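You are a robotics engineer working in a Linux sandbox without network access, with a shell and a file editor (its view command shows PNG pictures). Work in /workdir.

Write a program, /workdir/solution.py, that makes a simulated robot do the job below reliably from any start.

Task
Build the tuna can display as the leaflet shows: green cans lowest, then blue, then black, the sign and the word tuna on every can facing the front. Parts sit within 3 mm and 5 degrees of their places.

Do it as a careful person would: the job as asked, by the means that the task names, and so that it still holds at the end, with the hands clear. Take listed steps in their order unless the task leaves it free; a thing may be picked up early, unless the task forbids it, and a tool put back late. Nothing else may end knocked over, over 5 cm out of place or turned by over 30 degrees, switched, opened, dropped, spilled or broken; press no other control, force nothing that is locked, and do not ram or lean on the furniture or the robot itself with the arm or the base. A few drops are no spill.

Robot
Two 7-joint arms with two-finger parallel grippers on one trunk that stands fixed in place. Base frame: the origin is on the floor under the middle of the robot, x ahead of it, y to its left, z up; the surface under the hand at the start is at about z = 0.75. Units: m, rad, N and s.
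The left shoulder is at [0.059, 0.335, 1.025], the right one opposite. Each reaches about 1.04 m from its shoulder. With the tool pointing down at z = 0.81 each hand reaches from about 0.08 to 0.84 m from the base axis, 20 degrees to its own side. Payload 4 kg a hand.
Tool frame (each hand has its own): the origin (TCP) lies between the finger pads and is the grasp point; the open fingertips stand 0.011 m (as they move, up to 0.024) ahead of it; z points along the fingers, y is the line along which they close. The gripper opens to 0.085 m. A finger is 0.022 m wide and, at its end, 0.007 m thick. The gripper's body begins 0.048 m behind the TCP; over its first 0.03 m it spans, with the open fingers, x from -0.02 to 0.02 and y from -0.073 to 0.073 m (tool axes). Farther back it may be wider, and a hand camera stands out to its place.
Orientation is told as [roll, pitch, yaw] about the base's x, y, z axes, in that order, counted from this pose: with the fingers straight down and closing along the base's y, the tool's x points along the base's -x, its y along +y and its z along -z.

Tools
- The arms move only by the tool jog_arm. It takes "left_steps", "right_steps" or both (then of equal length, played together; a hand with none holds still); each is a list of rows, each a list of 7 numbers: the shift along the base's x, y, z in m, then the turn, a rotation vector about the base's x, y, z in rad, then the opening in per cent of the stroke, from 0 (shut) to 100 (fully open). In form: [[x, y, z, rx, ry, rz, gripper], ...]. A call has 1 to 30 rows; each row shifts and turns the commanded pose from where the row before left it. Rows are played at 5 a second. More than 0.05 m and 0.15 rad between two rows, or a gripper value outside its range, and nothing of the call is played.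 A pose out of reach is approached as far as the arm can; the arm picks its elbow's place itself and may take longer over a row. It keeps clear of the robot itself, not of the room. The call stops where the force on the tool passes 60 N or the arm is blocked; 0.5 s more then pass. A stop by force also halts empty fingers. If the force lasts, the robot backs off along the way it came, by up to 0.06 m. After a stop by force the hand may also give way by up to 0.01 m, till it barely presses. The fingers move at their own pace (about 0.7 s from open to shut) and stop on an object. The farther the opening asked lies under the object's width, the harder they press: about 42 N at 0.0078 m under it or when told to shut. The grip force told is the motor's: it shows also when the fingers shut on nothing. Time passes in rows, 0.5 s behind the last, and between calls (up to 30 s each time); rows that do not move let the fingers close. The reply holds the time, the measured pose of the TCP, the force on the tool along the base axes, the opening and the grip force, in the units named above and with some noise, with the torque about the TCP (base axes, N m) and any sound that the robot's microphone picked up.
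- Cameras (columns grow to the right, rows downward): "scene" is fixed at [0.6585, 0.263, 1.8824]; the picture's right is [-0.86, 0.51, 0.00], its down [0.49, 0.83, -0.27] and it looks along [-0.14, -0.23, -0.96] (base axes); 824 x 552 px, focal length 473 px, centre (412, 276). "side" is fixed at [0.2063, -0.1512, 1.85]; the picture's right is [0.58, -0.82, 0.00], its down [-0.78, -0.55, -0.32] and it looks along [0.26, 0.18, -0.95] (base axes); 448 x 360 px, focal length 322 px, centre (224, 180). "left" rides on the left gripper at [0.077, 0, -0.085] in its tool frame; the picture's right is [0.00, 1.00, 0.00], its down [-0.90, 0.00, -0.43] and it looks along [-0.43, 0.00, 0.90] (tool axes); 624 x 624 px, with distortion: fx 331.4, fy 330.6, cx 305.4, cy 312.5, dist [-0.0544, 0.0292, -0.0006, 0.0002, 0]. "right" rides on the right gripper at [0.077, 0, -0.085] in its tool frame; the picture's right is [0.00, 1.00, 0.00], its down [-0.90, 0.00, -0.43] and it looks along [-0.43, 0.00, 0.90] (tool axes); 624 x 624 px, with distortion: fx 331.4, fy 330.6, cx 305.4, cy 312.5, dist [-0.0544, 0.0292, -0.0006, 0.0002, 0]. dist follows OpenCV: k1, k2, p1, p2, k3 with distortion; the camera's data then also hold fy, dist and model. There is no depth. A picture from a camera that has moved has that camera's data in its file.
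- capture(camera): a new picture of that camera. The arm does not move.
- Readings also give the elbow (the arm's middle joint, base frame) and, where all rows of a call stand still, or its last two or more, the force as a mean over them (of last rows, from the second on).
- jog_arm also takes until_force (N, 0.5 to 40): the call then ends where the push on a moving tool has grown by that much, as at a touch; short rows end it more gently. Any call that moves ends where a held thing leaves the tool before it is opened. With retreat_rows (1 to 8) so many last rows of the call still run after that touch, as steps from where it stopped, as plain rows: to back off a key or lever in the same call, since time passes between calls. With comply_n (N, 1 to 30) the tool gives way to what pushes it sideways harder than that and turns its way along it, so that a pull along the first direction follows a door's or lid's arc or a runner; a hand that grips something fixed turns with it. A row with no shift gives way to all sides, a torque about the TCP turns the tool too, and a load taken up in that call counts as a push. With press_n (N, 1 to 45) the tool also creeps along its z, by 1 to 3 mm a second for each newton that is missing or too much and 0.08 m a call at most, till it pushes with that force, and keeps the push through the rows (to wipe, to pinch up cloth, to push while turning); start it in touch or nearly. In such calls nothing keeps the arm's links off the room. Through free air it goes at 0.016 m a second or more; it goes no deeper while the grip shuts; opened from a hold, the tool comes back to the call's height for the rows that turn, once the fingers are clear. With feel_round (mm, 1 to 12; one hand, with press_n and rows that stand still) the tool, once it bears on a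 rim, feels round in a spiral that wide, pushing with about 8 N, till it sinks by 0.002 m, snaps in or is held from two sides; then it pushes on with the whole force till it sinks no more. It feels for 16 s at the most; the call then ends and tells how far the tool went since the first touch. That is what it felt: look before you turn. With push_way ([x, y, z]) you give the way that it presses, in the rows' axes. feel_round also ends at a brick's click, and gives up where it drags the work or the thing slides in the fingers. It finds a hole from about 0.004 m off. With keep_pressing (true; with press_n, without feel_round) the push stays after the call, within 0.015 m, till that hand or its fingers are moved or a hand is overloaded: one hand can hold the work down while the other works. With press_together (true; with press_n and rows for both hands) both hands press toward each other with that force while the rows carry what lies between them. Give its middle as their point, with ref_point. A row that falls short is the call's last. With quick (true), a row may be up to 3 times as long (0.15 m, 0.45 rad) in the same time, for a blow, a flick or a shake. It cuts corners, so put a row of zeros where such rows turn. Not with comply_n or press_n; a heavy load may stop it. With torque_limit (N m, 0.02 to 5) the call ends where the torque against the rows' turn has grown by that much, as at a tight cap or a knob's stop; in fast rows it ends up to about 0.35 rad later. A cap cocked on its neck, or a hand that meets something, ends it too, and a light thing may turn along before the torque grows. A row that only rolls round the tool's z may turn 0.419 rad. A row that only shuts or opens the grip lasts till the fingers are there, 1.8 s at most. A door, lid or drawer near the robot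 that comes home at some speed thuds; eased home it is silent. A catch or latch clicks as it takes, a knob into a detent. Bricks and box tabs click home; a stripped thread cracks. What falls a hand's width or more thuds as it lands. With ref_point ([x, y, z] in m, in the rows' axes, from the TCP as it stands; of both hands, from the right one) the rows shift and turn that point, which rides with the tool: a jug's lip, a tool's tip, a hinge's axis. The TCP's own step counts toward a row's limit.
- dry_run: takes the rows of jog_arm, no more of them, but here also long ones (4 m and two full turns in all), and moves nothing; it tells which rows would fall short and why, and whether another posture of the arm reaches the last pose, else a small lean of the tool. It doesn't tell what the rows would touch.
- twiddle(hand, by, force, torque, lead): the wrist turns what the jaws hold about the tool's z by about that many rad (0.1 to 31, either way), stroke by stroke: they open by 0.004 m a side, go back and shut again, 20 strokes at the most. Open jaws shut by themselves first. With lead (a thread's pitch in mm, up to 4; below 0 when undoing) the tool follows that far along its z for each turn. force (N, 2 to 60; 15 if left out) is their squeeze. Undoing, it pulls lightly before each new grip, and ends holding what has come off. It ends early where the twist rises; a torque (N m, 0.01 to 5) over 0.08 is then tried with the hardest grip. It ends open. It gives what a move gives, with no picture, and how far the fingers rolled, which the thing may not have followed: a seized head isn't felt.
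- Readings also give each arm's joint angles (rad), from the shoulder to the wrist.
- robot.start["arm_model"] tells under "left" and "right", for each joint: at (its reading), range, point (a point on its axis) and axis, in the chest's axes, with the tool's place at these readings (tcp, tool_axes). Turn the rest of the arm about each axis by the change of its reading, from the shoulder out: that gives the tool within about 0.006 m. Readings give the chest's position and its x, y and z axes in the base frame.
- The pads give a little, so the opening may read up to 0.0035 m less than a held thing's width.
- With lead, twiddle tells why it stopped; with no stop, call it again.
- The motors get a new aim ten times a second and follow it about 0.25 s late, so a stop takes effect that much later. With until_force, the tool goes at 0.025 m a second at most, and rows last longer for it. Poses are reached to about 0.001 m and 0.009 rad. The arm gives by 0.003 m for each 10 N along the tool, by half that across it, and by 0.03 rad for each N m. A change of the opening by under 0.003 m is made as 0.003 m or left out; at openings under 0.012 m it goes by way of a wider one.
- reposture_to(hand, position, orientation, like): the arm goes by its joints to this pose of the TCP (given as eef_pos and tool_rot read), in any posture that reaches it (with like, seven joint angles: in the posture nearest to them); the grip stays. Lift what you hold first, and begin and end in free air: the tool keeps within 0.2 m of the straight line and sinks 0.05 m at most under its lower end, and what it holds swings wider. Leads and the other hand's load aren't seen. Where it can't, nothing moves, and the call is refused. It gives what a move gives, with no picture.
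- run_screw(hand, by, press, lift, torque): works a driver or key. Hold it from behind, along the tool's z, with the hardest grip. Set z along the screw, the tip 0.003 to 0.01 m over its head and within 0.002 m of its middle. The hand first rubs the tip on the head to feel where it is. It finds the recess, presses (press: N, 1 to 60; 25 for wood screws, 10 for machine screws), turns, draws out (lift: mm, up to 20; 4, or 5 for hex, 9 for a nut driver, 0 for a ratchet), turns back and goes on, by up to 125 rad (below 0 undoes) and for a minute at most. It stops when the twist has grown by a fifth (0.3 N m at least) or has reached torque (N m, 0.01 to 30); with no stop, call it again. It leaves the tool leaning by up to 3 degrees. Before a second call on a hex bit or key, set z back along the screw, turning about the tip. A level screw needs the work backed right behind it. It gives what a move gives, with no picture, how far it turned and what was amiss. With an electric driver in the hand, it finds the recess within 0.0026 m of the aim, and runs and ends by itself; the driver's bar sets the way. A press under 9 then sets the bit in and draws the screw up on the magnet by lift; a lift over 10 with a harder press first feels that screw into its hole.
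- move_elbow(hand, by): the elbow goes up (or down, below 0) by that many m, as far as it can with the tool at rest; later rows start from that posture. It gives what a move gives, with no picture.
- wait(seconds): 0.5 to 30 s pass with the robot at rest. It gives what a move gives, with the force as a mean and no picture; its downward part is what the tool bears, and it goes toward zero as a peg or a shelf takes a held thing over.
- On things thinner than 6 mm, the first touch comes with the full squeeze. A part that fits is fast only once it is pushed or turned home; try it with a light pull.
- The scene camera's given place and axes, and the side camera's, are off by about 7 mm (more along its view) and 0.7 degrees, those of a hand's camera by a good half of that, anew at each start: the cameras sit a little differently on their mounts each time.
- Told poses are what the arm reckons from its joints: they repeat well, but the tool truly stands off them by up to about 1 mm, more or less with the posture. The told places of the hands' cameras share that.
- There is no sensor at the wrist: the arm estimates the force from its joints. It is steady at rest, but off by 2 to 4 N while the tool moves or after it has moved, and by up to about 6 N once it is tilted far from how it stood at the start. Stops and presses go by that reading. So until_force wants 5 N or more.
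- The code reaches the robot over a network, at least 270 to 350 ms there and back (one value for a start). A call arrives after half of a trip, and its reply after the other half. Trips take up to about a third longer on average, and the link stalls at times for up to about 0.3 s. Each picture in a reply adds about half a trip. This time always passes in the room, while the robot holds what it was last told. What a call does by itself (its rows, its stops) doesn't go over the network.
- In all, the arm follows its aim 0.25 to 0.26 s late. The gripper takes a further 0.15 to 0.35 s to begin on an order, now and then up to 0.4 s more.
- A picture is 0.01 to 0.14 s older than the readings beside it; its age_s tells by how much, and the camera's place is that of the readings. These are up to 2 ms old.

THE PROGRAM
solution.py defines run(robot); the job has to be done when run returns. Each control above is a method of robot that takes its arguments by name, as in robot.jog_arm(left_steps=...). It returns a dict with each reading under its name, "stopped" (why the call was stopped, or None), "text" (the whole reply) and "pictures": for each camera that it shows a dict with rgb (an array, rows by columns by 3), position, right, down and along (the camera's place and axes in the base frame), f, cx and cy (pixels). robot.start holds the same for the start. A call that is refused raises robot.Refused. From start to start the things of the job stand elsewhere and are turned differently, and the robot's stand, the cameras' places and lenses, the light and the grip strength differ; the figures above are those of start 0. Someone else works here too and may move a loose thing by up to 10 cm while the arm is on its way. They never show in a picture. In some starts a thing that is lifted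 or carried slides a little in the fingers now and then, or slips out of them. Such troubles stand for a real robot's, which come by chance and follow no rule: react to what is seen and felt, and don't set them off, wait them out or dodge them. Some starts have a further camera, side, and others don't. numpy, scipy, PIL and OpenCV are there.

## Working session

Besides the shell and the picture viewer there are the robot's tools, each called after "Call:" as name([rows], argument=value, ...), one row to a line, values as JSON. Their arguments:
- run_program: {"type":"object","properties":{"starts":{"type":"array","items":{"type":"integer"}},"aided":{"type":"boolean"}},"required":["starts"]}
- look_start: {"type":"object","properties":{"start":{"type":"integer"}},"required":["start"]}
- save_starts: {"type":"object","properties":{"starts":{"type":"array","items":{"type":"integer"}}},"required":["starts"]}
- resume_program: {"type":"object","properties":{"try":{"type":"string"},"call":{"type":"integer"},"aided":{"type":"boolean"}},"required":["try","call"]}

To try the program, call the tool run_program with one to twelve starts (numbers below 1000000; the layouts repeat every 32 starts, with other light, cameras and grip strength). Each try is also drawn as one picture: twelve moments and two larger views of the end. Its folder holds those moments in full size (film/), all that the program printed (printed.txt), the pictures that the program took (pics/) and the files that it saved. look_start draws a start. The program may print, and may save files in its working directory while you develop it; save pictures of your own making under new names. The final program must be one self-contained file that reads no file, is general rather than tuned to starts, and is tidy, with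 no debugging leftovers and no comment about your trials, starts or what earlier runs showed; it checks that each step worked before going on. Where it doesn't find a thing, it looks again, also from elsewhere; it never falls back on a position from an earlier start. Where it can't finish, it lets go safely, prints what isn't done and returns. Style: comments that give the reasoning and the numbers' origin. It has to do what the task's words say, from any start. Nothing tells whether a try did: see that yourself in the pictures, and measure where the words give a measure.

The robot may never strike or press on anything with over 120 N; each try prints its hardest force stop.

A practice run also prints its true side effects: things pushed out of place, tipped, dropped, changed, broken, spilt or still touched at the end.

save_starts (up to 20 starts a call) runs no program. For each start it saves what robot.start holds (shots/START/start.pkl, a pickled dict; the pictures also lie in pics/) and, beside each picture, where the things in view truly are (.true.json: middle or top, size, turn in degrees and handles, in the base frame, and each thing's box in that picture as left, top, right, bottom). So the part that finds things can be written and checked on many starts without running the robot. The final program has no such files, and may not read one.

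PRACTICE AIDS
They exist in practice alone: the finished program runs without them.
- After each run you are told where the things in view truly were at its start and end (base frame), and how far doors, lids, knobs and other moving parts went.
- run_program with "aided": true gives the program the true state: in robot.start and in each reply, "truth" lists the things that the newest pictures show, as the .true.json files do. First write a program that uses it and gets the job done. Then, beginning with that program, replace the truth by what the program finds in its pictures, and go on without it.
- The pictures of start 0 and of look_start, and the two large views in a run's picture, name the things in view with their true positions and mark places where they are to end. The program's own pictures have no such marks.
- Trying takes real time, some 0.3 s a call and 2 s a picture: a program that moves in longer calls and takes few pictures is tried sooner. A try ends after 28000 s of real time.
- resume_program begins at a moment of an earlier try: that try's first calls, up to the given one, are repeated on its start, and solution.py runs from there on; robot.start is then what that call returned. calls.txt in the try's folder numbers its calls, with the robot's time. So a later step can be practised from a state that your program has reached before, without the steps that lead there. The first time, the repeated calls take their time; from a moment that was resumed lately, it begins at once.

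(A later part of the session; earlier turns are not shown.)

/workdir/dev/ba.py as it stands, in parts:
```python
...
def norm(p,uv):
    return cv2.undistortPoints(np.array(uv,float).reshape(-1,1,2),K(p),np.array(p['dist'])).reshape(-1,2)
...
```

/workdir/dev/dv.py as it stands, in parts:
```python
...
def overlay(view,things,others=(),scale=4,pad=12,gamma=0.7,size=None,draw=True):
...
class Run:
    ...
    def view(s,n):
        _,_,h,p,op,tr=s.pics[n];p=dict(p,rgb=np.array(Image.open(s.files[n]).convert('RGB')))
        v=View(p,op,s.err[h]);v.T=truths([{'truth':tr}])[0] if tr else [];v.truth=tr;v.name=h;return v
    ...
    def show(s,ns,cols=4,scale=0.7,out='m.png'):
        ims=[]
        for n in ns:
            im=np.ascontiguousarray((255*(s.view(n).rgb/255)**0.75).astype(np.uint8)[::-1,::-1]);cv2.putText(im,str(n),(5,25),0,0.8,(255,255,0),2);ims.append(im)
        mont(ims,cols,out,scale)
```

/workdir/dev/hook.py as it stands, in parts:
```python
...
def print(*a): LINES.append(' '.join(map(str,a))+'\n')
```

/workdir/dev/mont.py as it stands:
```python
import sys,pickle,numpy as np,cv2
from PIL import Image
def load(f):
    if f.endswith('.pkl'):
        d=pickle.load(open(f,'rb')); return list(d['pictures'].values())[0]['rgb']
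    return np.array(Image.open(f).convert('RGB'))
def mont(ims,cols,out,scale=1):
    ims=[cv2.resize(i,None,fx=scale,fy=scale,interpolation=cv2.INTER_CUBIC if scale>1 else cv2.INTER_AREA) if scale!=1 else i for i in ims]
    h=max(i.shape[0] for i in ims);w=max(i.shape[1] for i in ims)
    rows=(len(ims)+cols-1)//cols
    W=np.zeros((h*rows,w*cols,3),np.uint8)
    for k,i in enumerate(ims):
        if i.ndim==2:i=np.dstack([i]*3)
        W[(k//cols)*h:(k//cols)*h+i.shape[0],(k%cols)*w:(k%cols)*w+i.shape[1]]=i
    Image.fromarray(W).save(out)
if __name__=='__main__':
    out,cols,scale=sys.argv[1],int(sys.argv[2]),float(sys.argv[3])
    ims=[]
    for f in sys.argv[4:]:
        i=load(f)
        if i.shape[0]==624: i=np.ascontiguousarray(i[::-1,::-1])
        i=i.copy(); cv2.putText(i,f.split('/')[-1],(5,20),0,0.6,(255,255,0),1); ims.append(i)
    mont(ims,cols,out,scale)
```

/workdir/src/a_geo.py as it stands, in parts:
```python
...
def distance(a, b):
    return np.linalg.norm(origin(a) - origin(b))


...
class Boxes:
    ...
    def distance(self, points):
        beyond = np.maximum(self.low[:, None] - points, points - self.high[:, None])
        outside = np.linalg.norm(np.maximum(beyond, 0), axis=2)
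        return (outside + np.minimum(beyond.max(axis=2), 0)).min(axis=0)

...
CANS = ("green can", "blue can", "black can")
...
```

```bash
cd /workdir && cat src/d_arm.py src/e_plan.py
```

```text
from c_find import *  # DEV
# ---------------------------------------------------------------------------- an arm

class Arm:
    """One arm: its readings, a model of how it will move, and the calls that move it."""

    REACH = 0.722        # shoulder to wrist; stretched it is 0.735, where the arm can't steer
    WRIST = 0.31         # from the TCP back to the wrist joint
    POSTURE = [0.0, 0.0, 0.0, 1.8, 0.0, 1.4, 2.8]  # the joints at home

    def __init__(self, robot, name):
        self.robot, self.name, self.side = robot, name, 1 if name == "left" else -1
        model = robot.start["arm_model"][name]
        chest = shift(*robot.start["chest position"])
        self.points = apply(chest, model["point"])
        self.axes = unit(np.array(model["axis"]))
        self.modelled_at = np.array(model["at"])
        self.low, self.high = np.array(model["range"]).T
        self.modelled_tool = chest @ shift(*model["tcp"])
        self.modelled_tool[:3, :3] = Rotation.from_matrix(np.array(model["tool_axes"]).T).as_matrix()
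        self.home = tool_pose(0.36, 0.33 * self.side, 1.08, 20 * self.side)
        self.mount_error = np.eye(4)
        self.asked_opening = FULL_OPENING
        self.read(robot.start)

    def read(self, reply):
        self.joints = np.array(reply[self.name + "_joint angles"])
        roll, pitch, yaw = np.degrees(reply[self.name + "_tool_rot"])
        self.tool = tool_pose(*reply[self.name + "_eef_pos"], yaw, -pitch, roll)
        self.opening = reply[self.name + "_opening"]
        self.force = np.array(reply[self.name + "_contact_force"])
        self.stopped = reply["stopped"]

    def chain(self, joints):
        """The tool's pose, and a point on each joint's axis and that axis, at these angles."""
        turns = Rotation.from_rotvec(self.axes * (joints - self.modelled_at)[:, None]).as_matrix()
        pose, points, axes = np.eye(4), np.zeros((7, 3)), np.zeros((7, 3))
        for i, (point, axis, matrix) in enumerate(zip(self.points, self.axes, turns)):
            points[i], axes[i] = pose[:3, :3] @ point + pose[:3, 3], pose[:3, :3] @ axis
            pose[:3, :3] = pose[:3, :3] @ matrix
            pose[:3, 3] = points[i] - pose[:3, :3] @ point
        return pose @ self.modelled_tool, points, axes

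    def follow(self, joints, poses):
        """The joint angles at each pose of a path, or None if the arm can't keep to it. Like the
        robot, this takes the smallest joint steps and works round a joint that is at its end."""
        result = []
        for pose in poses:
            before = joints
            for _ in range(6):
                tool, points, axes = self.chain(joints)
                miss = np.r_[origin(pose) - origin(tool), rotation_between(tool, pose)]
                if np.linalg.norm(miss) < 0.002:
                    break
                jacobian = np.r_[np.cross(axes, origin(tool) - points).T, axes.T]
                for _ in range(2):
                    step = jacobian.T @ np.linalg.solve(jacobian @ jacobian.T + 1e-5 * np.eye(6), miss)
                    at_end = ((joints <= self.low) & (step < 0)) | ((joints >= self.high) & (step > 0))
                    jacobian[:, at_end] = 0
                joints = np.clip(joints + step, self.low, self.high)
            else:
                return None
            if abs(joints - before).max() > 0.7:  # so fast only close to a singular posture
                return None
            result.append(joints)
        return np.array(result)

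    def reaches(self, pose):
        return 0.28 < np.linalg.norm(apply(pose, [0, 0, -self.WRIST]) - self.points[1]) < self.REACH

    def may_spin(self, joints, poses):
        """A quick test before follow: the path is in reach and doesn't wind the wrist far too far."""
        spin = sum(np.arctan2(b[:3, 0] @ a[:3, 1], b[:3, 0] @ a[:3, 0]) for a, b in zip(poses, poses[1:]))
        sense = self.axes[6] @ self.modelled_tool[:3, 2]
        return abs(joints[6] + sense * spin) < self.high[6] + 2 and all(map(self.reaches, poses[1:]))

    def play(self, poses, rest=0, **options):
        """Goes through the poses and stands for rest rows. False if the robot stopped it."""
        percent = float(np.clip(100 * self.asked_opening / FULL_OPENING, 0, 100))
        rows = [[*(origin(b) - origin(a)).tolist(), *rotation_between(a, b).tolist(), percent]
                for a, b in zip([self.tool, *poses], poses)] + [[0.0] * 6 + [percent]] * rest
        for first in range(0, len(rows), 30):
            steps = {self.name + "_steps": rows[first:first + 30]}
            self.read(self.robot.jog_arm(**steps, **options))
            if self.stopped:
                return False
        return True

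    def move(self, pose, step=0.03, **options):
        return self.play(line(self.tool, pose, step), **options)

    def straighten(self):
        """From high above the bench: to the home pose with the elbow up and the wrist unwound."""
        if distance(self.tool, self.home) > 0.02 or abs(self.joints - self.POSTURE).max() > 0.6:
            self.read(self.robot.reposture_to(hand=self.name, position=origin(self.home).tolist(),
                                              orientation=[0.0, 0.0, np.radians(yaw_of(self.home))],
                                              like=self.POSTURE))

    def grip(self, opening):
        self.asked_opening = opening
        self.play([], rest=2)

    def rest(self, seconds=0.5):
        self.read(self.robot.wait(seconds=seconds))

    def look(self):
        """The arm is still creeping when a move returns, and a picture is older than its pose."""
        self.rest()
        picture = self.robot.capture(camera=self.name)["pictures"][self.name]
        return View(picture, self.opening, self.mount_error)


from d_arm import *  # DEV
# ---------------------------------------------------------------------------- planning

@dataclass
class Grip:
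    """The tool's pose in a part's frame: as the hand goes for it, and once it is held."""
    before: np.ndarray
    held: np.ndarray
    width: float
    opening: float
    cost: float


@functools.lru_cache(maxsize=None)
def grips(kind):
    """All ways to hold a part. A hand that leans to its camera's side sees the part's foot and
    its place best, and keeps clear of the post; those grips cost least."""

    def grip(spot, width, yaw, lean, depth, cost, spare=16):
        """The fingertips stand depth mm beyond that spot of the part."""
        pose = tool_pose(*np.multiply(spot, MM), yaw, lean) @ shift(z=depth * MM - tip_ahead(width * MM))
        return Grip(pose, pose, width * MM, (width + spare) * MM, cost)

    def to_table(height, lean):
        """The depth that leaves a leaning pad's lower corner 1.5 mm over the table."""
        lean = np.radians(abs(lean))
        return (height - 1.5 - 11 * np.sin(lean)) / np.cos(lean)

    if kind in CANS:  # the fingertips end 3 mm or more above the pockets' rims
        return [grip((0, 0, 24), 53, yaw, lean, 14, abs(lean - 18) / 20, spare=12)
                for yaw in range(0, 360, 15) for lean in (-45, -12, 0, 10, 18, 28, 45)]
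    if kind == "post":  # either end may go down and either face to the front
        ways = [grip((0, 0, z), 30, 0, lean, to_table(6, 90 - lean), abs(lean - 48) / 20 + abs(z) / 60)
                for z in (-25, 0, 25, 50) for lean in (40, 48, 56, 65, 80)]
        return [replace(way, before=turn("x", a) @ turn("z", b) @ way.held)
                for way in ways for a in (0, 180) for b in (0, 180)]
    if kind == "sign":
        ways = [grip((0, 0, 36), 24, yaw, lean, 16, abs(lean - 25) / 30, spare=24)
                for yaw in (90, 270) for lean in (-30, -15, 0, 15, 25, 35, 45)]
        # Close to the wall the hand has to lean out: shutting, the fingers tip the sign to them.
        tips = [(shift(side * 12 * MM) @ turn("y", side * tip) @ shift(-side * 12 * MM), tip)
                for side in (-1, 1) for tip in (10, 20, 30)]
        return ways + [replace(way, before=tipped @ way.held, opening=(48 + tip) * MM,
                               cost=way.cost + tip / 20) for way in ways for tipped, tip in tips]
    by_tab = [grip((-5, 0, 6), 46, yaw, lean, to_table(6, lean), abs(lean - 25) / 30)
              for yaw in (0, 180) for lean in (-12, 0, 12, 20, 28, 35, 42)]
    by_tray = [grip((ROW_X, y, 6), 58.6, yaw, lean, to_table(6, lean), 1 + abs(lean - 15) / 30, spare=12)
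               for y in (-45, 45) for yaw in (90, 270) for lean in (-25, -12, 0, 12, 25)]
    return by_tab + by_tray


@dataclass
class Place:
    """Where a part is to go: its pose on a support, and how far it slides down into that."""
    support: Thing
    offset: np.ndarray
    depth: float = 0.0

    def pose(self, height=0.0):
        return shift(z=height) @ self.support.pose @ self.offset


@dataclass
class Plan:
    arm: Arm
    thing: Thing
    grip: Grip
    place: Place


APPROACH = 0.08  # the open hand comes and goes this far along its own axis
LIFT = 0.055     # lifts a part over the cans
HOVER = 0.02     # over the mouth of its place


class Scene:
    """What stands where, and the planning of moves through it."""

    def __init__(self, arms, bench):
        self.arms, self.bench = arms, bench
        self.loose, self.built = [], []

    @property
    def leaflet(self):
        return Thing("leaflet", LEAFLET, self.bench.pose @ SHEET)

    def besides(self, *things):
        """All that stands on the bench but these."""
        return [self.leaflet] + [other for other in self.built + self.loose if other not in things]

    def obstacles(self, arm, *besides):
        idle = [Thing("hand", Cylinder(100, -355, 25), other.tool) for other in self.arms if other is not arm]
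        return [Thing("walls", WALLS, self.bench.pose), *idle, *self.besides(*besides)]

    def follow(self, arm, joints, poses):
        """The joint angles at the end of a path, or None if the elbow would get near a wall."""
        postures = None if joints is None else arm.follow(joints, poses)
        if postures is None:
            return None
        elbows = np.array([arm.chain(posture)[1][3] for posture in [joints, *postures]])
        gaps = WALLS.distance(apply(inv(self.bench.pose), elbows))
        return postures[-1] if gaps.min() > min(0.085, gaps[0] - 0.003) else None

    def routes(self, start, end, loaded):
        """Ways from start to end, low and direct ones first: up, toward the robot, across while
        turning, and down again."""
        level = loaded and abs(tilt_of(start @ loaded.pose) - tilt_of(end @ loaded.pose)) < 45
        if not loaded:
            yield [line(start, end, laps=laps) for laps in (0, 1, -1)]
        for rise, room, across in itertools.product((0, 0.04, 0.09, 0.16), (0, 0.2, 0.33), (1, 0, 2)):
            z = max(start[2, 3], end[2, 3]) + rise
            vias = [pose.copy() for pose in (start, start, end, end)]
            for via in vias:
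                via[2, 3] = z
            for via in vias[1:3]:
                via[0, 3] = min(via[0, 3], self.bench.pose[0, 3] - room)
                via[1, 3] = (start, via, end)[across][1, 3]
            lead = line(start, vias[0]) + line(vias[0], vias[1])
            tail = line(vias[2], vias[3]) + line(vias[3], end)
            yield [lead + line(vias[1], vias[2], level=level, laps=laps) + tail for laps in (0, 1, -1)]

    def route(self, arm, joints, start, end, opening, thing=None, load=None):
        """A free path for the hand and the joint angles at its end, or None twice. If thing is
        carried, load is that thing in the tool's frame."""
        if joints is None:
            return None, None
        obstacles = [self.bench, *self.obstacles(arm, thing)]

        def gap(pose):
            carried = clearance(apply(pose, load.skin), obstacles, enough=0.01) if load else 1
            return min(hand_clearance(pose, opening, obstacles, 0.01), carried)

        needed = min(0.008, gap(start) - 0.5 * MM, gap(end) - 0.5 * MM)
        for paths in self.routes(start, end, load):
            for path in sorted(paths, key=len)[:2]:
                if not arm.may_spin(joints, [start, *path]):
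                    continue
                if all(gap(pose) > needed for pose in path[::4]):
                    after = self.follow(arm, joints, path)
                    if after is not None and all(gap(pose) > needed for pose in path):
                        return path, after
        return None, None

    def room_to_pick(self, arm, thing, pose, grip):
        """The smallest gap while the hand comes, shuts and lifts; below 0 if it can't."""
        tool = pose @ grip.before
        stages = [(tool, grip.opening), (tool, grip.width), (tool @ shift(z=-0.03), grip.opening),
                  (tool @ shift(z=-APPROACH), grip.opening), (shift(z=LIFT) @ tool, grip.width)]
        return self.room(arm, thing, stages)

    def room_to_place(self, arm, thing, place, grip):
        tool, opening = place.pose() @ grip.held, grip.width + RELEASE
        stages = [(tool @ shift(z=-back), opening) for back in (0, 0.03, APPROACH)]
        stages += [(shift(z=z) @ tool, grip.width) for z in np.linspace(0, place.depth + HOVER, 3)]
        return self.room(arm, thing, stages)

    def room(self, arm, thing, stages):
        if not all(arm.reaches(tool) and tool[2, 2] < -0.3 for tool, _ in stages):
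            return -1.0
        gap, obstacles = 0.008, self.obstacles(arm, thing)
        for tool, opening in stages:
            gap = hand_clearance(tool, opening, obstacles, gap)
            if gap < 0 or hand_clearance(tool, opening, [self.bench], 0) < -MM:
                return -1.0
        return gap

    def options(self, arm, thing, pose, place):
        """The grips that have room at both ends, with their costs."""
        for grip in grips(thing.kind):
            here = self.room_to_pick(arm, thing, pose, grip)
            there = self.room_to_place(arm, thing, place, grip) if here >= 0 else -1
            if there >= 0:
                yield grip.cost - (here + there) / 0.005, grip

    def feasible(self, plan):
        """Plays the whole transfer through on the arm's model."""
        arm, thing, grip, place = plan.arm, plan.thing, plan.grip, plan.place
        pick, put = thing.pose @ grip.before, place.pose() @ grip.held
        near, lifted = pick @ shift(z=-APPROACH), shift(z=LIFT) @ pick
        over = shift(z=place.depth + HOVER) @ put
        _, joints = self.route(arm, arm.joints, arm.tool, near, grip.opening)
        joints = self.follow(arm, joints, line(near, pick) + line(pick, lifted))
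        _, joints = self.route(arm, joints, lifted, over, grip.width, thing, thing.at(inv(grip.held)))
        return self.follow(arm, joints, line(over, put) + line(put, put @ shift(z=-APPROACH))) is not None

    def plan(self, arm, thing, place):
        ranked = sorted(self.options(arm, thing, thing.pose, place), key=lambda option: option[0])
        plans = (Plan(arm, thing, grip, place) for _, grip in ranked[:8])
        return next(filter(self.feasible, plans), None)

    def free_places(self, arm, thing, yaws):
        """Spots on the table with room for the fingers all round, the handiest first."""
        spots = itertools.product(np.arange(-0.36, -0.08, 0.04), np.arange(0.2, 0.52, 0.05))
        for x, y in sorted(spots, key=lambda spot: np.hypot(spot[0] + 0.26, spot[1] - 0.3)):
            for yaw in yaws:
                rest = thing.at(resting(thing.kind, yaw))
                spot = apply(self.bench.pose, [x, arm.side * y, 0]) - rest.middle
                rest.pose = shift(*spot[:2]) @ rest.pose
                on_bench = BENCH.distance(apply(inv(self.bench.pose), rest.skin) * [1, 1, 0]).max() <= 0
                if on_bench and clearance(rest.skin, self.obstacles(arm, thing)) > 0.02:
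                    yield Place(self.bench, inv(self.bench.pose) @ rest.pose)

    def plan_stopover(self, arm, thing, goal):
        """A move to a spot on the table from where a new grip takes the thing to its goal."""
        yaws = yaw_of(goal.pose()) + arm.side * np.array([20, -20, 70, -70])
        for place in itertools.islice(self.free_places(arm, thing, yaws), 60):
            if any(self.options(arm, thing, place.pose(), goal)):
                plan = self.plan(arm, thing, place)
                if plan:
                    return plan
        return None

    def choose(self, kind, goal):
        """The next move toward having a part of this kind at the goal, or None."""
        things = sorted((thing for thing in self.loose if thing.kind == kind),
                        key=lambda thing: distance(thing.pose, goal.pose()))
        for planner, nearer in itertools.product((self.plan, self.plan_stopover), (True, False)):
            for thing, arm in itertools.product(things, self.arms):
                if (arm.side * (thing.middle[1] - self.bench.pose[1, 3]) > 0) == nearer:
                    plan = planner(arm, thing, goal)
                    if plan:
                        return plan
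        return None


RELEASE = 0.008  # by how much the fingers open to let go: 4 mm a side fits between the cans
```

```bash
cd /workdir && cat src/f_job.py; cat dev/hook.py dev/dv.py dev/build.py
```

```text
from e_plan import *  # DEV
# ---------------------------------------------------------------------------- the job

class Mishap(Exception):
    """A step didn't work; it is tried again after a fresh look."""


class Stuck(Exception):
    """The job can't go on."""


# Tool poses (x and y from the bench's origin, z, yaw, lean) for the left hand; the right one
# mirrors them. Calibrating needs the leaflet seen from many directions.
LEAFLET_VIEWS = [(-.30, .10, .98, -10, 25), (-.30, -.02, .90, 15, 25), (-.29, .04, .92, 55, 15),
                 (-.29, .06, .90, 100, 0), (-.30, .03, .93, 150, -20), (-.32, .08, .89, 10, 5)]
TABLE_VIEWS = [(-.36, .26, .93, 10, 20), (-.28, .27, 1.0, 15, 5), (-.27, .40, .98, 25, 5),
               (-.20, .36, .95, 20, 15)]
MORE_TABLE_VIEWS = [(-.27, .30, .93, 70, 10), (-.25, .38, .95, 120, -10), (-.38, .38, .90, 20, 10)]


class Job:
    def __init__(self, robot):
        self.robot = robot
        self.arms = [Arm(robot, "left"), Arm(robot, "right")]
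        self.scene = None
        self.carried = None  # the plan whose part is in the fingers

    # ------------------------------------------------------------------------ getting about

    def travel(self, arm, pose):
        """Along a planned free path. False if there is none."""
        thing = self.carried.thing if self.carried and self.carried.arm is arm else None
        load = thing and thing.at(inv(self.carried.grip.held))
        opening = arm.opening if thing else arm.asked_opening
        path, _ = self.scene.route(arm, arm.joints, arm.tool, pose, opening, thing, load)
        if path is None:
            note("no route", arm.name, pose)  # DEV
            return False
        if not arm.play(path) or distance(arm.tool, pose) > 0.01 or angle(arm.tool, pose) > 4:
            raise Mishap(f"the {arm.name} arm didn't arrive ({arm.stopped})")
        if abs(arm.joints - _).max() > 0.25: note("joints differ", arm.joints, _)  # DEV
        return True

    def park(self, arm):
        """Out of the other arm's way, and back to the posture that the joints drift away from."""
        if distance(arm.tool, arm.home) > 0.02 and not self.travel(arm, arm.home):
            unturned = tool_pose(*origin(arm.home), yaw_of(arm.tool))
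            if not self.travel(arm, unturned):
                raise Mishap(f"the {arm.name} arm has no free way back")
        arm.straighten()

    def call(self, arm):
        """Leaves the bench to this arm."""
        for other in self.arms:
            if other is not arm:
                self.park(other)

    def tour(self, arm, spots):
        self.call(arm)
        arm.asked_opening = FULL_OPENING
        poses = [self.scene.bench.pose @ tool_pose(x, arm.side * y, z - TABLE_Z, arm.side * yaw, lean)
                 for x, y, z, yaw, lean in spots]
        return [arm.look() for pose in poses if self.travel(arm, pose)]

    # ------------------------------------------------------------------------ looking round

    def get_ready(self):
        views = [View(self.robot.start["pictures"][arm.name], arm.opening, np.eye(4)) for arm in self.arms]
        for arm in self.arms:
            arm.straighten()
        for _ in range(2):
            views += [arm.look() for arm in self.arms]
            bench, quality = find_bench(views)
            note("bench", quality, bench)  # DEV
            if quality > 0.3:
                break
            for arm in self.arms:
                arm.move(shift(0.05, -0.08 * arm.side, 0.05) @ arm.tool)
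        else:
            raise Stuck("the bench isn't to be seen")
        self.scene = Scene(self.arms, bench)
        views = [view for arm in self.arms for view in self.calibrate(arm)]
        x, y, _ = origin(bench.pose)
        search = Search(views, (x - 0.43, x - 0.15), (y - 0.3, y + 0.3), 2 * MM)
        self.scene.built = find_parts(search, "base", 1, [])
        note("base", *self.scene.built)  # DEV
        if not self.scene.built:
            raise Stuck("the display's base isn't to be seen")
        views = [view for arm in self.arms for view in self.survey(arm)]
        self.scene.bench, _ = fit(bench, views, self.scene.besides(), slide=0.02, twist=0, firm=(1e-5, 1e-3))
        note("bench", _, self.scene.bench)  # DEV

    def calibrate(self, arm):
        views = []
        for rise in (0, 0.03):
            views += self.tour(arm, np.add(LEAFLET_VIEWS, [0, rise, rise, 0, 0]))
            for _ in range(2):  # the second round matches better, as it starts from the first
                arm.mount_error, scatter = calibrate(views, self.scene.leaflet.pose)
                for view in views:
                    view.pose = view.told @ arm.mount_error
            note("calibrated", len(views), scatter * 1000)  # DEV
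            if scatter < 0.4 * MM:
                return views
        raise Stuck(f"the {arm.name} camera can't be calibrated")

    def survey(self, arm, spots=TABLE_VIEWS):
        """Finds anew what lies on this arm's half of the bench."""
        scene = self.scene
        views = self.tour(arm, spots)
        x, y, _ = origin(scene.bench.pose)
        search = Search(views, (x - 0.44, x + 0.02), sorted([y - 0.1 * arm.side, y + 0.62 * arm.side]),
                        2 * MM, [scene.leaflet])
        scene.loose = [thing for thing in scene.loose if arm.side * (thing.middle[1] - y) < 0]
        for kinds, count in ((CANS, 9), (["post"], 1), (["long shelf"], 1), (["short shelf"], 1), (["sign"], 1)):
            count -= sum(thing.kind in kinds for thing in scene.besides())
            if count > 0:
                scene.loose += find_parts(search, kinds[0], count, scene.besides())
        note("survey", *[t for t in scene.loose if arm.side * (t.middle[1] - y) > 0])  # DEV
        return views

    def refit(self, thing, views, slide=6 * MM, **options):
        """A thing fitted anew near where it was, with the fit's quality."""
        others = self.scene.besides(thing)
        found, quality = fit(thing, views, others, slide=slide, twist=0 if thing.kind in CANS else 4, **options)
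        if thing.kind in CANS:
            turned, match = read_label(found, views, others)
            found = turned if match > 0.55 else found
        return found, quality

    # ------------------------------------------------------------------------ picking up

    def pick(self, plan):
        """Comes nearer in steps and looks at each, since someone may move the part meanwhile."""
        arm, thing, grip = plan.arm, plan.thing, plan.grip
        planned = thing.pose
        arm.asked_opening = grip.opening
        if not self.travel(arm, planned @ grip.before @ shift(z=-APPROACH)):
            raise Mishap(f"no free way to the {thing.kind}")
        for back in (0.04, 0.0, None):
            found, quality = self.refit(thing, [arm.look()])
            note("pick", back, quality, found)  # DEV
            if quality < 0.4 or distance(found.pose, planned) > 6 * MM or angle(found.pose, planned) > 8:
                raise Mishap(f"the {thing.kind} isn't as it was")
            thing.pose = found.pose
            if back is not None and not arm.move(thing.pose @ grip.before @ shift(z=-back), 5 * MM, until_force=8):
                raise Mishap(f"the fingers met something beside the {thing.kind}")
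        arm.grip(0)
        note("gripped", arm.opening * 1000, arm.force)  # DEV
        if abs(arm.opening - grip.width) > 4 * MM:
            raise Mishap(f"the fingers didn't get the {thing.kind}")
        self.carried = plan
        if not arm.move(shift(z=LIFT) @ arm.tool, 0.015):
            raise Mishap(f"the {thing.kind} didn't come up ({arm.stopped})")

    # ------------------------------------------------------------------------ putting down

    def measure(self, plan):
        """Fits the part in the fingers and its support to one picture, so that the camera's
        errors cancel. Gives the part's pose in the tool's frame."""
        arm, thing, support = plan.arm, plan.thing, plan.place.support
        view = arm.look()
        thing.pose = arm.tool @ inv(plan.grip.held)
        others = self.scene.besides(thing)
        found, quality = fit(thing, [view], others, arm.tool @ turn("x", 90), slide=6 * MM, twist=8, firm=(0.5 * MM, 0.4))
        note("held", quality, found, inv(thing.pose) @ found.pose)  # DEV
        if quality < 0.3:
            raise Mishap(f"the {thing.kind} has shifted too far in the fingers")
        if thing.kind in CANS:
            turned, match = read_label(found, [view], others)
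            found = turned if match > 0.55 and angle(turned.pose, found.pose) < 8 else found
        thing.pose = found.pose
        plan.grip = replace(plan.grip, held=inv(thing.pose) @ arm.tool)
        if support is not self.scene.bench:
            found, quality = self.refit(support, [view], 3 * MM)
            note("support", quality, found)  # DEV
            if quality < 0.3:
                raise Mishap(f"the {support.kind} isn't as it was")
            support.pose = found.pose

    def put(self, plan):
        arm, thing, place = plan.arm, plan.thing, plan.place
        if not self.travel(arm, place.pose(place.depth + HOVER) @ plan.grip.held):
            raise Mishap(f"no free way for the {thing.kind}")
        self.measure(plan)
        for _ in range(4):
            arm.move(place.pose(place.depth + 0.012) @ plan.grip.held, 5 * MM, until_force=8)
            arm.move(place.pose(place.depth + 3 * MM) @ plan.grip.held, 3 * MM, until_force=8)
            self.measure(plan)
            miss = inv(place.pose(place.depth + 3 * MM)) @ thing.pose
            note("miss", miss)  # DEV
            if np.linalg.norm(miss[:2, 3]) < 0.4 * MM:
                break
        arm.move(place.pose(-MM) @ plan.grip.held, 2 * MM, until_force=8)
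        arm.rest()
        thing.pose = arm.tool @ inv(plan.grip.held)
        note("down", arm.stopped, arm.force, inv(place.pose()) @ thing.pose)  # DEV
        self.let_go(arm)
        found, quality = self.refit(thing, [arm.look()], firm=(2 * MM, 2))
        note("after", quality, found, inv(place.pose()) @ found.pose)  # DEV
        thing.pose = place.pose()

    def let_go(self, arm):
        arm.grip(min(arm.opening + RELEASE, FULL_OPENING))
        self.carried = None
        arm.move(arm.tool @ shift(z=-APPROACH), 0.015)

    # ------------------------------------------------------------------------ the steps

    def install(self, kind, goal):
        for _ in range(3):
            plan = self.scene.choose(kind, goal)
            if plan is None:
                raise Stuck(f"no way to bring a {kind}")
            note("PLAN", kind, plan.arm.name, plan.place is goal)  # DEV
            try:
                self.call(plan.arm)
                self.pick(plan)
                self.put(plan)
            except Mishap as mishap:
                print(mishap)
                if self.carried:
                    raise Stuck("dev")
                self.let_go(plan.arm)
                self.survey(plan.arm)
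                continue
            if plan.place is goal:
                self.scene.loose.remove(plan.thing)
                self.scene.built.append(plan.thing)
                return plan.thing
        raise Stuck(f"the {kind} won't go to its place")

    def build(self):
        self.get_ready()
        tier = base = self.scene.built[0]
        post = self.install("post", Place(base, shift(z=(PLATE + POST_LENGTH / 2) * MM), (SOCKET_TOP - PLATE) * MM))
        floor, free = PLATE, POST_LENGTH
        for kind, count, shelf_kind in zip(CANS, (4, 3, 2), ("long shelf", "short shelf", None)):
            for y in sorted((np.arange(count) - (count - 1) / 2) * PITCH, key=abs):
                self.install(kind, Place(tier, shift(ROW_X * MM, y * MM, floor * MM), RIM * MM))
            free -= CAN_HEIGHT
            if shelf_kind:
                tier = self.install(shelf_kind, Place(post, shift(z=(POST_LENGTH / 2 - free) * MM), free * MM))
                floor, free = SHELF_FLOOR, free - SHELF_FLOOR
        self.install("sign", Place(post, shift(z=(POST_LENGTH / 2 - SIGN_SOCKET) * MM), SIGN_SOCKET * MM))


def run(robot):
    job = Job(robot)
    try:
        job.build()
    except Stuck as reason:
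        print("Not done:", reason)


# ---- dev hook
import pickle, time, traceback
NAMES={'display base':'base','display post':'post','small sweet corn can':'green can','small spring water can':'blue can','small hot pepper can':'black can','long shelf':'long shelf','short shelf':'short shelf','display sign':'sign'}
class Rec:
    def __init__(s,r): s._r=r; s.start=r.start; s.Refused=r.Refused; s.n=0; s.pic=0; s.truth=r.start.get('truth'); s.last=r.start; s.log=[]; s.all=[]
    def __getattr__(s,n):
        def f(**k):
            r=getattr(s._r,n)(**k); s.n+=1
            if n=='capture':
                s.truth=r.get('truth'); s.pic=s.n; s.all=(s.all+[s.truth])[-6:]
                s.log.append(('pic',s.n,k['camera'],{a:b for a,b in r['pictures'][k['camera']].items() if a!='rgb'},s.last[k['camera']+'_opening'],s.truth))
            else:
                s.last=r
                if r['stopped'] and 'until_force' not in k: print('   STOP',s.n,r['stopped'])
                ex={a:b for a,b in r.items() if not a.startswith(('left','right','chest')) and a not in('text','truth','pictures','stopped','t','taken')}
                if ex: print('   EXTRA',s.n,str(ex)[:300])
            return r
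        return f
def fmt(v,d=1): return '['+' '.join(f'{x:.{d}f}' for x in v)+']'
def note(*a):
    out=[]
    for x in a:
        if isinstance(x,Thing):
            tr=sum(REC.all,[]) if a[0] in('survey','base') and REC.truth is not None else REC.truth
            T=[t for t in tr or [] if NAMES.get(t['name'])==x.kind]
            if T:
                t=min(T,key=lambda t:np.linalg.norm(t['centre']-x.middle));dy=wrap(yaw_of(x.pose)-t['yaw']-90)
                if x.kind=='post': dy=wrap(2*dy)/2
                out.append(f"{x.kind} err{fmt((x.middle-t['centre'])*1000)} {dy:.1f}d"+(f" tilt{t['tilt']}" if t['tilt']%90 else ''))
            else: out.append(f'{x.kind}@{fmt(x.middle*1000)} {yaw_of(x.pose):.1f}d')
        elif isinstance(x,np.ndarray) and x.shape==(4,4): out.append(fmt(origin(x)*1000)+fmt(np.degrees(rotation_between(np.eye(4),x))))
        elif isinstance(x,np.ndarray): out.append(fmt(x,2 if len(x)==7 else 1))
        elif isinstance(x,(float,np.floating)): out.append(f'{x:.2f}')
        else: out.append(str(x)[:150])
    print(f"{REC.n}/{REC.pic} t{REC.last['t']:.0f}",*out)
    if JOB and JOB[0].scene:
        S=JOB[0].scene
        REC.log.append(('state',REC.n,a[0],S.bench.pose,[(t.kind,t.pose) for t in S.built],[(t.kind,t.pose) for t in S.loose],[(r.mount_error,r.tool,r.joints) for r in S.arms],[(x.kind,x.pose) for x in a if isinstance(x,Thing)]))
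_run=run;JOB=[];_init=Job.__init__
def _i(self,robot): _init(self,robot); JOB[:]=[self]
Job.__init__=_i
def run(robot):
    global REC
    REC=Rec(robot)
    try: _run(REC)
    except Exception: traceback.print_exc()
    finally:
        pickle.dump(REC.log,open('log.pkl','wb'))
        open('notes.txt','w').write(''.join(LINES)); _print(''.join(l for l in LINES if not l[0].isdigit())[-600:],'calls',REC.n,'t',REC.last['t'])
_print=print;LINES=[]
def print(*a): LINES.append(' '.join(map(str,a))+'\n')
import sys; sys.path.insert(0,'/workdir/src')
import pickle,time
from c_find import *
from mont import mont
np.set_printoptions(precision=2,suppress=True,linewidth=200)
NAMES={'display base':'base','display post':'post','small sweet corn can':'green can','small spring water can':'blue can','small hot pepper can':'black can','long shelf':'long shelf','short shelf':'short shelf','display sign':'sign'}
def true_thing(t):
    k=NAMES[t['name']];P=shift(*t['centre'][:2],t['foot_top_z'][0])@turn('z',t['yaw']+90)
    if k=='base':P=P@shift(0.034)
    if 'shelf' in k:P=P@shift(0.035)
    if k=='post':P=shift(*t['centre'])@turn('z',t['yaw']+90)@turn('y',t['tilt'])
    return part(k,P)
def truths(E):
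    o={}
    for e in E:
        for t in e['truth']: o[t['name'],tuple(t['centre'])]=t
    lf=[t for t in o.values() if t['name']=='leaflet']
    return [true_thing(t) for t in o.values() if t['name'] in NAMES],lf[0]['centre'] if lf else None
def overlay(view,things,others=(),scale=4,pad=12,gamma=0.7,size=None,draw=True):
    U=[]
    for t in things:
        p,_=t.shape.edges(apply(inv(t.pose),view.eye));p=apply(t.pose,p);p=p[view.sees(p,[o for o in others if o is not t])];U.append(view.project(p))
    U=np.concatenate(U)
    if not len(U): return np.zeros((10,10,3),np.uint8)
    lo=np.maximum(U.min(0)-pad,0).astype(int);hi=np.minimum(U.max(0)+pad,624).astype(int)
    if size: scale=size/max(hi-lo)
    im=(255*(view.rgb[lo[1]:hi[1],lo[0]:hi[0]]/255)**gamma).astype(np.uint8)
    im=cv2.resize(im,None,fx=scale,fy=scale,interpolation=cv2.INTER_CUBIC)
    if draw:
        for u in U: cv2.circle(im,tuple(np.rint(((u-lo+0.5)*scale-0.5)*16).astype(int)),16,(255,0,0),-1,cv2.LINE_AA,4)
    return np.ascontiguousarray(im[::-1,::-1])
def load(s,h,run='004'):
    L=pickle.load(open(f'/workdir/runs/{run}_start{s}/log.pkl','rb'));T,lf=truths(L)
    E=[e for e in L if e['hand']==h]
    sheet=shift(lf[0]-0.0967,lf[1],0.755)@turn('y',-60)
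    err,sc=calibrate([View(e['pic'],e['opening'],np.eye(4)) for e in E if e['tag']=='cal'],sheet)
    V=[View(e['pic'],e['opening'],err) for e in E]
    for v,e in zip(V,E): v.tag=e['tag']
    return V,T,err,sc,sheet
SETS=[(s,h) for s in(1,4,10,13) for h in('left','right') if (s,h)!=(10,'right')]
import os
def quick(s,h):
    L=pickle.load(open(f'/workdir/runs/004_start{s}/log.pkl','rb'));T,lf=truths(L)
    err,sc=pickle.load(open('/workdir/dev/cal.pkl','rb'))[s,h]
    V=[]
    for e in L:
        if e['hand']==h: v=View(e['pic'],e['opening'],err);v.tag=e['tag'];v.T=truths([e])[0];V.append(v)
    return V,T,lf
from PIL import Image
import glob
class Run:
    def __init__(s,name):
        s.dir=glob.glob(f'/workdir/runs/{name}*')[0] if not os.path.isdir(f'/workdir/runs/{name}') else f'/workdir/runs/{name}';s.log=pickle.load(open(s.dir+'/log.pkl','rb'))
        s.pics={e[1]:e for e in s.log if e[0]=='pic'};s.states=[e for e in s.log if e[0]=='state']
        s.files=dict(zip(s.pics,sorted((f for f in glob.glob(s.dir+'/pics/*.png') if '/000_' not in f),key=lambda f:int(f.split('/')[-1].split('_')[0]))))
        s.err={h:s.states[-1][6][i][0] for i,h in enumerate(('left','right'))}
    def view(s,n):
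        _,_,h,p,op,tr=s.pics[n];p=dict(p,rgb=np.array(Image.open(s.files[n]).convert('RGB')))
        v=View(p,op,s.err[h]);v.T=truths([{'truth':tr}])[0] if tr else [];v.truth=tr;v.name=h;return v
    def state(s,n,k=0):
        e=[e for e in s.states if e[1]>=n][k]
        class O:pass
        o=O();o.tag=e[2];o.bench=e[3];o.built=[part(*t) for t in e[4]];o.loose=[part(*t) for t in e[5]];o.tool={h:e[6][i][1] for i,h in enumerate(('left','right'))};o.joints={h:e[6][i][2] for i,h in enumerate(('left','right'))};o.found=[part(*t) for t in e[7] if t[0] in SHAPES];o.leaflet=Thing('leaflet',LEAFLET,o.bench@SHEET);return o
    def show(s,ns,cols=4,scale=0.7,out='m.png'):
        ims=[]
        for n in ns:
            im=np.ascontiguousarray((255*(s.view(n).rgb/255)**0.75).astype(np.uint8)[::-1,::-1]);cv2.putText(im,str(n),(5,25),0,0.8,(255,255,0),2);ims.append(im)
        mont(ims,cols,out,scale)
import sys,re,glob
def cat(dev):
    return ''.join(''.join(l for l in open(f) if '# DEV' not in l or (dev and not l.startswith('from '))) for f in sorted(glob.glob('/workdir/src/*.py')))
if __name__=='__main__':
    extra=sys.argv[1:]
    open('/workdir/solution.py','w').write(cat(False) if extra==['final'] else cat(True)+''.join(open(f).read() for f in ['/workdir/dev/hook.py']+extra))
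```

```bash
cd /workdir && ls runs && cut -c1-210 runs/009_start0/notes.txt
```

```text
002_start0
003_start0
004_start1
004_start10
004_start12
004_start13
004_start4
004_start9
005_start0
006_start0
007_start0
008_start0
009_start0
6/6 t9 bench 0.47 bench@[659.9 -10.0 737.4] -0.0d
24/24 t38 calibrated 6 0.06
43/43 t72 calibrated 6 0.07
43/43 t72 base base err[-0.5 -1.0 0.4] 0.4d
56/56 t97 survey green can err[-1.3 -1.1 -0.1] 0.0d green can err[-0.5 -0.8 -0.1] 2.0d green can err[-1.1 -0.9 0.0] 1.0d green can err[-0.7 0.1 -0.0] 2.0d long shelf err[-0.5 -1.0 0.4] 0.3d
69/69 t123 survey blue can err[-0.6 0.4 0.0] -0.0d blue can err[-0.6 -0.4 -0.1] -1.0d black can err[0.5 -0.1 -0.1] 1.0d black can err[0.5 0.1 -0.0] -1.0d blue can err[-1.2 0.0 0.0] 1.0d post err[-0.6 -0.7 -0.1]
69/69 t123 bench 0.88 bench@[658.0 -1.2 737.4] 0.0d
69/69 t123 PLAN post right True
72/72 t136 pick 0.04 0.84 post err[-0.5 -0.8 -0.1] 0.4d
75/75 t141 pick 0.00 0.88 post err[-0.7 -0.5 0.0] 0.4d
78/78 t145 pick None 0.89 post err[-0.5 -0.6 0.1] 0.4d
79/78 t147 gripped 30.00 [0.8 -0.6 -1.2]
83/83 t158 held 0.98 post err[0.2 -0.1 -1.0] -0.3d [0.7 -0.1 -2.4][0.3 -0.1 0.0]
83/83 t158 support 0.77 base err[0.0 -0.7 0.6] 0.4d
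87/87 t163 held 0.98 post err[0.8 -0.6 -1.1] -0.7d [-0.4 -0.1 -0.6][0.0 0.2 0.0]
87/87 t163 support 0.79 base err[-0.2 -0.6 0.8] 0.4d
87/87 t163 miss [-0.0 -0.7 -0.7][-0.2 0.2 -0.1]
91/91 t168 held 0.97 post err[0.4 -0.0 -1.4] -0.6d [0.4 -0.1 0.1][-0.1 -0.0 0.0]
91/91 t168 support 0.80 base err[-0.1 -0.4 1.0] 0.4d
91/91 t168 miss [-0.6 -0.4 0.8][-0.2 0.1 -0.1]
95/95 t172 held 0.96 post err[0.9 0.3 -1.7] -0.8d [-0.0 0.3 -0.0][0.0 0.0 -0.0]
95/95 t172 support 0.86 base err[-0.0 -0.2 0.9] 0.4d
95/95 t172 miss [-0.3 -0.2 -0.4][0.2 -0.1 -0.2]
97/95 t179 down None [0.5 -0.4 2.4] [0.1 0.3 0.1][-0.0 -0.2 0.2]
101/101 t184 after 0.97 post err[1.1 0.1 0.0] -0.4d [0.9 -0.2 1.3][0.0 -0.2 0.2]
101/101 t184 PLAN green can right True
104/104 t196 pick 0.04 0.71 green can err[-0.6 1.0 -0.1] 0.0d
107/107 t200 pick 0.00 0.65 green can err[0.1 -1.9 -0.2] -2.0d
110/110 t205 pick None 0.65 green can err[-0.0 0.7 -0.1] -1.0d
111/110 t207 gripped 52.80 [-0.6 0.2 -0.6]
115/115 t214 held 0.79 green can err[1.6 2.2 -1.6] -0.5d tilt1 [1.4 2.7 -1.7][-1.3 0.9 -0.0]
115/115 t214 support 0.81 base err[-0.1 0.1 1.2] 0.3d
119/119 t219 held 0.76 green can err[1.3 1.8 -1.3] -0.9d tilt1 [-0.1 -0.1 0.1][0.4 -0.4 0.0]
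119/119 t219 support 0.79 base err[-0.2 -0.1 1.6] 0.3d
119/119 t219 miss [0.5 0.1 0.0][0.4 -0.4 -0.2]
123/123 t224 held 0.75 green can err[1.0 2.0 -1.1] -0.9d tilt1 [-0.1 0.1 -0.1][-0.1 0.0 -0.0]
123/123 t224 support 0.78 base err[-0.3 0.1 1.5] 0.3d
123/123 t224 miss [0.1 -0.1 0.3][-0.1 -0.2 -0.2]
125/123 t228 down None [-2.3 -1.7 4.6] [0.0 0.3 2.7][-0.1 0.2 0.3]
129/129 t233 after 0.69 green can err[-0.7 -1.5 -0.2] -0.4d tilt4 [-1.5 -2.9 2.1][-0.5 0.8 -0.7]
129/129 t233 PLAN green can right False
132/132 t270 pick 0.04 0.68 green can err[0.2 0.9 -0.0] 1.0d
135/135 t274 pick 0.00 0.73 green can err[1.0 0.9 -0.2] -1.0d
138/138 t279 pick None 0.74 green can err[1.3 1.2 -0.1] -1.0d
139/138 t281 gripped 52.80 [0.0 0.1 0.2]
144/144 t294 held 0.80 green can err[3.9 -1.2 0.1] -1.6d [1.4 2.3 -0.1][-1.5 0.7 0.0]
148/148 t299 held 0.81 green can err[0.7 0.3 -0.0] -1.9d tilt2 [-1.6 -2.8 0.5][1.0 -0.7 -0.0]
148/148 t299 miss [-1.9 -2.1 1.0][1.1 -1.0 1.8]
152/152 t304 held 0.78 green can err[-0.3 0.1 1.3] 0.2d [-1.2 -1.7 0.8][-1.7 1.0 0.0]
152/152 t304 miss [-1.2 -2.3 0.3][-1.6 1.0 0.9]
156/156 t308 held 0.86 green can err[-0.5 0.6 1.2] 1.3d tilt2 [-0.2 0.3 -0.0][-0.6 0.3 0.0]
156/156 t308 miss [0.2 0.6 0.3][-0.6 0.4 -0.0]
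160/160 t313 held 0.87 green can err[-1.2 1.6 1.7] 1.3d tilt3 [-0.5 -0.6 0.2][0.7 -0.6 -0.0]
160/160 t313 miss [-0.8 -0.3 0.7][0.7 -0.7 1.0]
162/160 t316 down None [1.6 -0.7 4.2] [0.5 0.5 1.9][0.0 -0.1 0.0]
166/166 t322 after 0.64 green can err[-3.6 0.8 1.2] -1.7d [0.4 -2.2 1.2][0.2 -0.2 -4.0]
166/166 t322 PLAN green can left True
167/166 t328 joints differ [-1.37 0.30 -1.70 1.75 -2.84 -1.44 -0.72] [-1.45 0.09 -1.52 1.74 -3.05 -1.39 -0.43]
```

```bash
cd /workdir/dev && cat > t1.py <<'E'
from dv import *
R=Run('009')
R.show([107,110,115,123,129,144],3,0.8,'m.png')
ims=[]
for n in (110,115,123,144):
    v=R.view(n)
    t=min([t for t in v.T if t.kind in CANS],key=lambda t:distance(t.pose,v.tool))
    print(n,[x for x in v.truth if 'corn' in x['name'] and np.linalg.norm(np.array(x['centre'])-t.middle)<0.01])
    ims.append(overlay(v,[t],size=620))
mont(ims,2,'m2.png',1)
E
python3 t1.py
```

```text
110 [{'name': 'small sweet corn can', 'centre': [0.508, 0.219, 0.769], 'size': [0.053, 0.053, 0.038], 'yaw': -64.0, 'tilt': 0, 'foot_top_z': [0.75, 0.788]}]
115 [{'name': 'small sweet corn can', 'centre': [0.538, -0.01, 0.806], 'size': [0.053, 0.053, 0.038], 'yaw': -95.0, 'tilt': 1, 'foot_top_z': [0.786, 0.825]}]
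123 [{'name': 'small sweet corn can', 'centre': [0.536, -0.012, 0.791], 'size': [0.053, 0.053, 0.038], 'yaw': -95.0, 'tilt': 1, 'foot_top_z': [0.771, 0.81]}]
144 [{'name': 'small sweet corn can', 'centre': [0.585, -0.441, 0.789], 'size': [0.053, 0.053, 0.038], 'yaw': -164.0, 'tilt': 0, 'foot_top_z': [0.77, 0.809]}]
```

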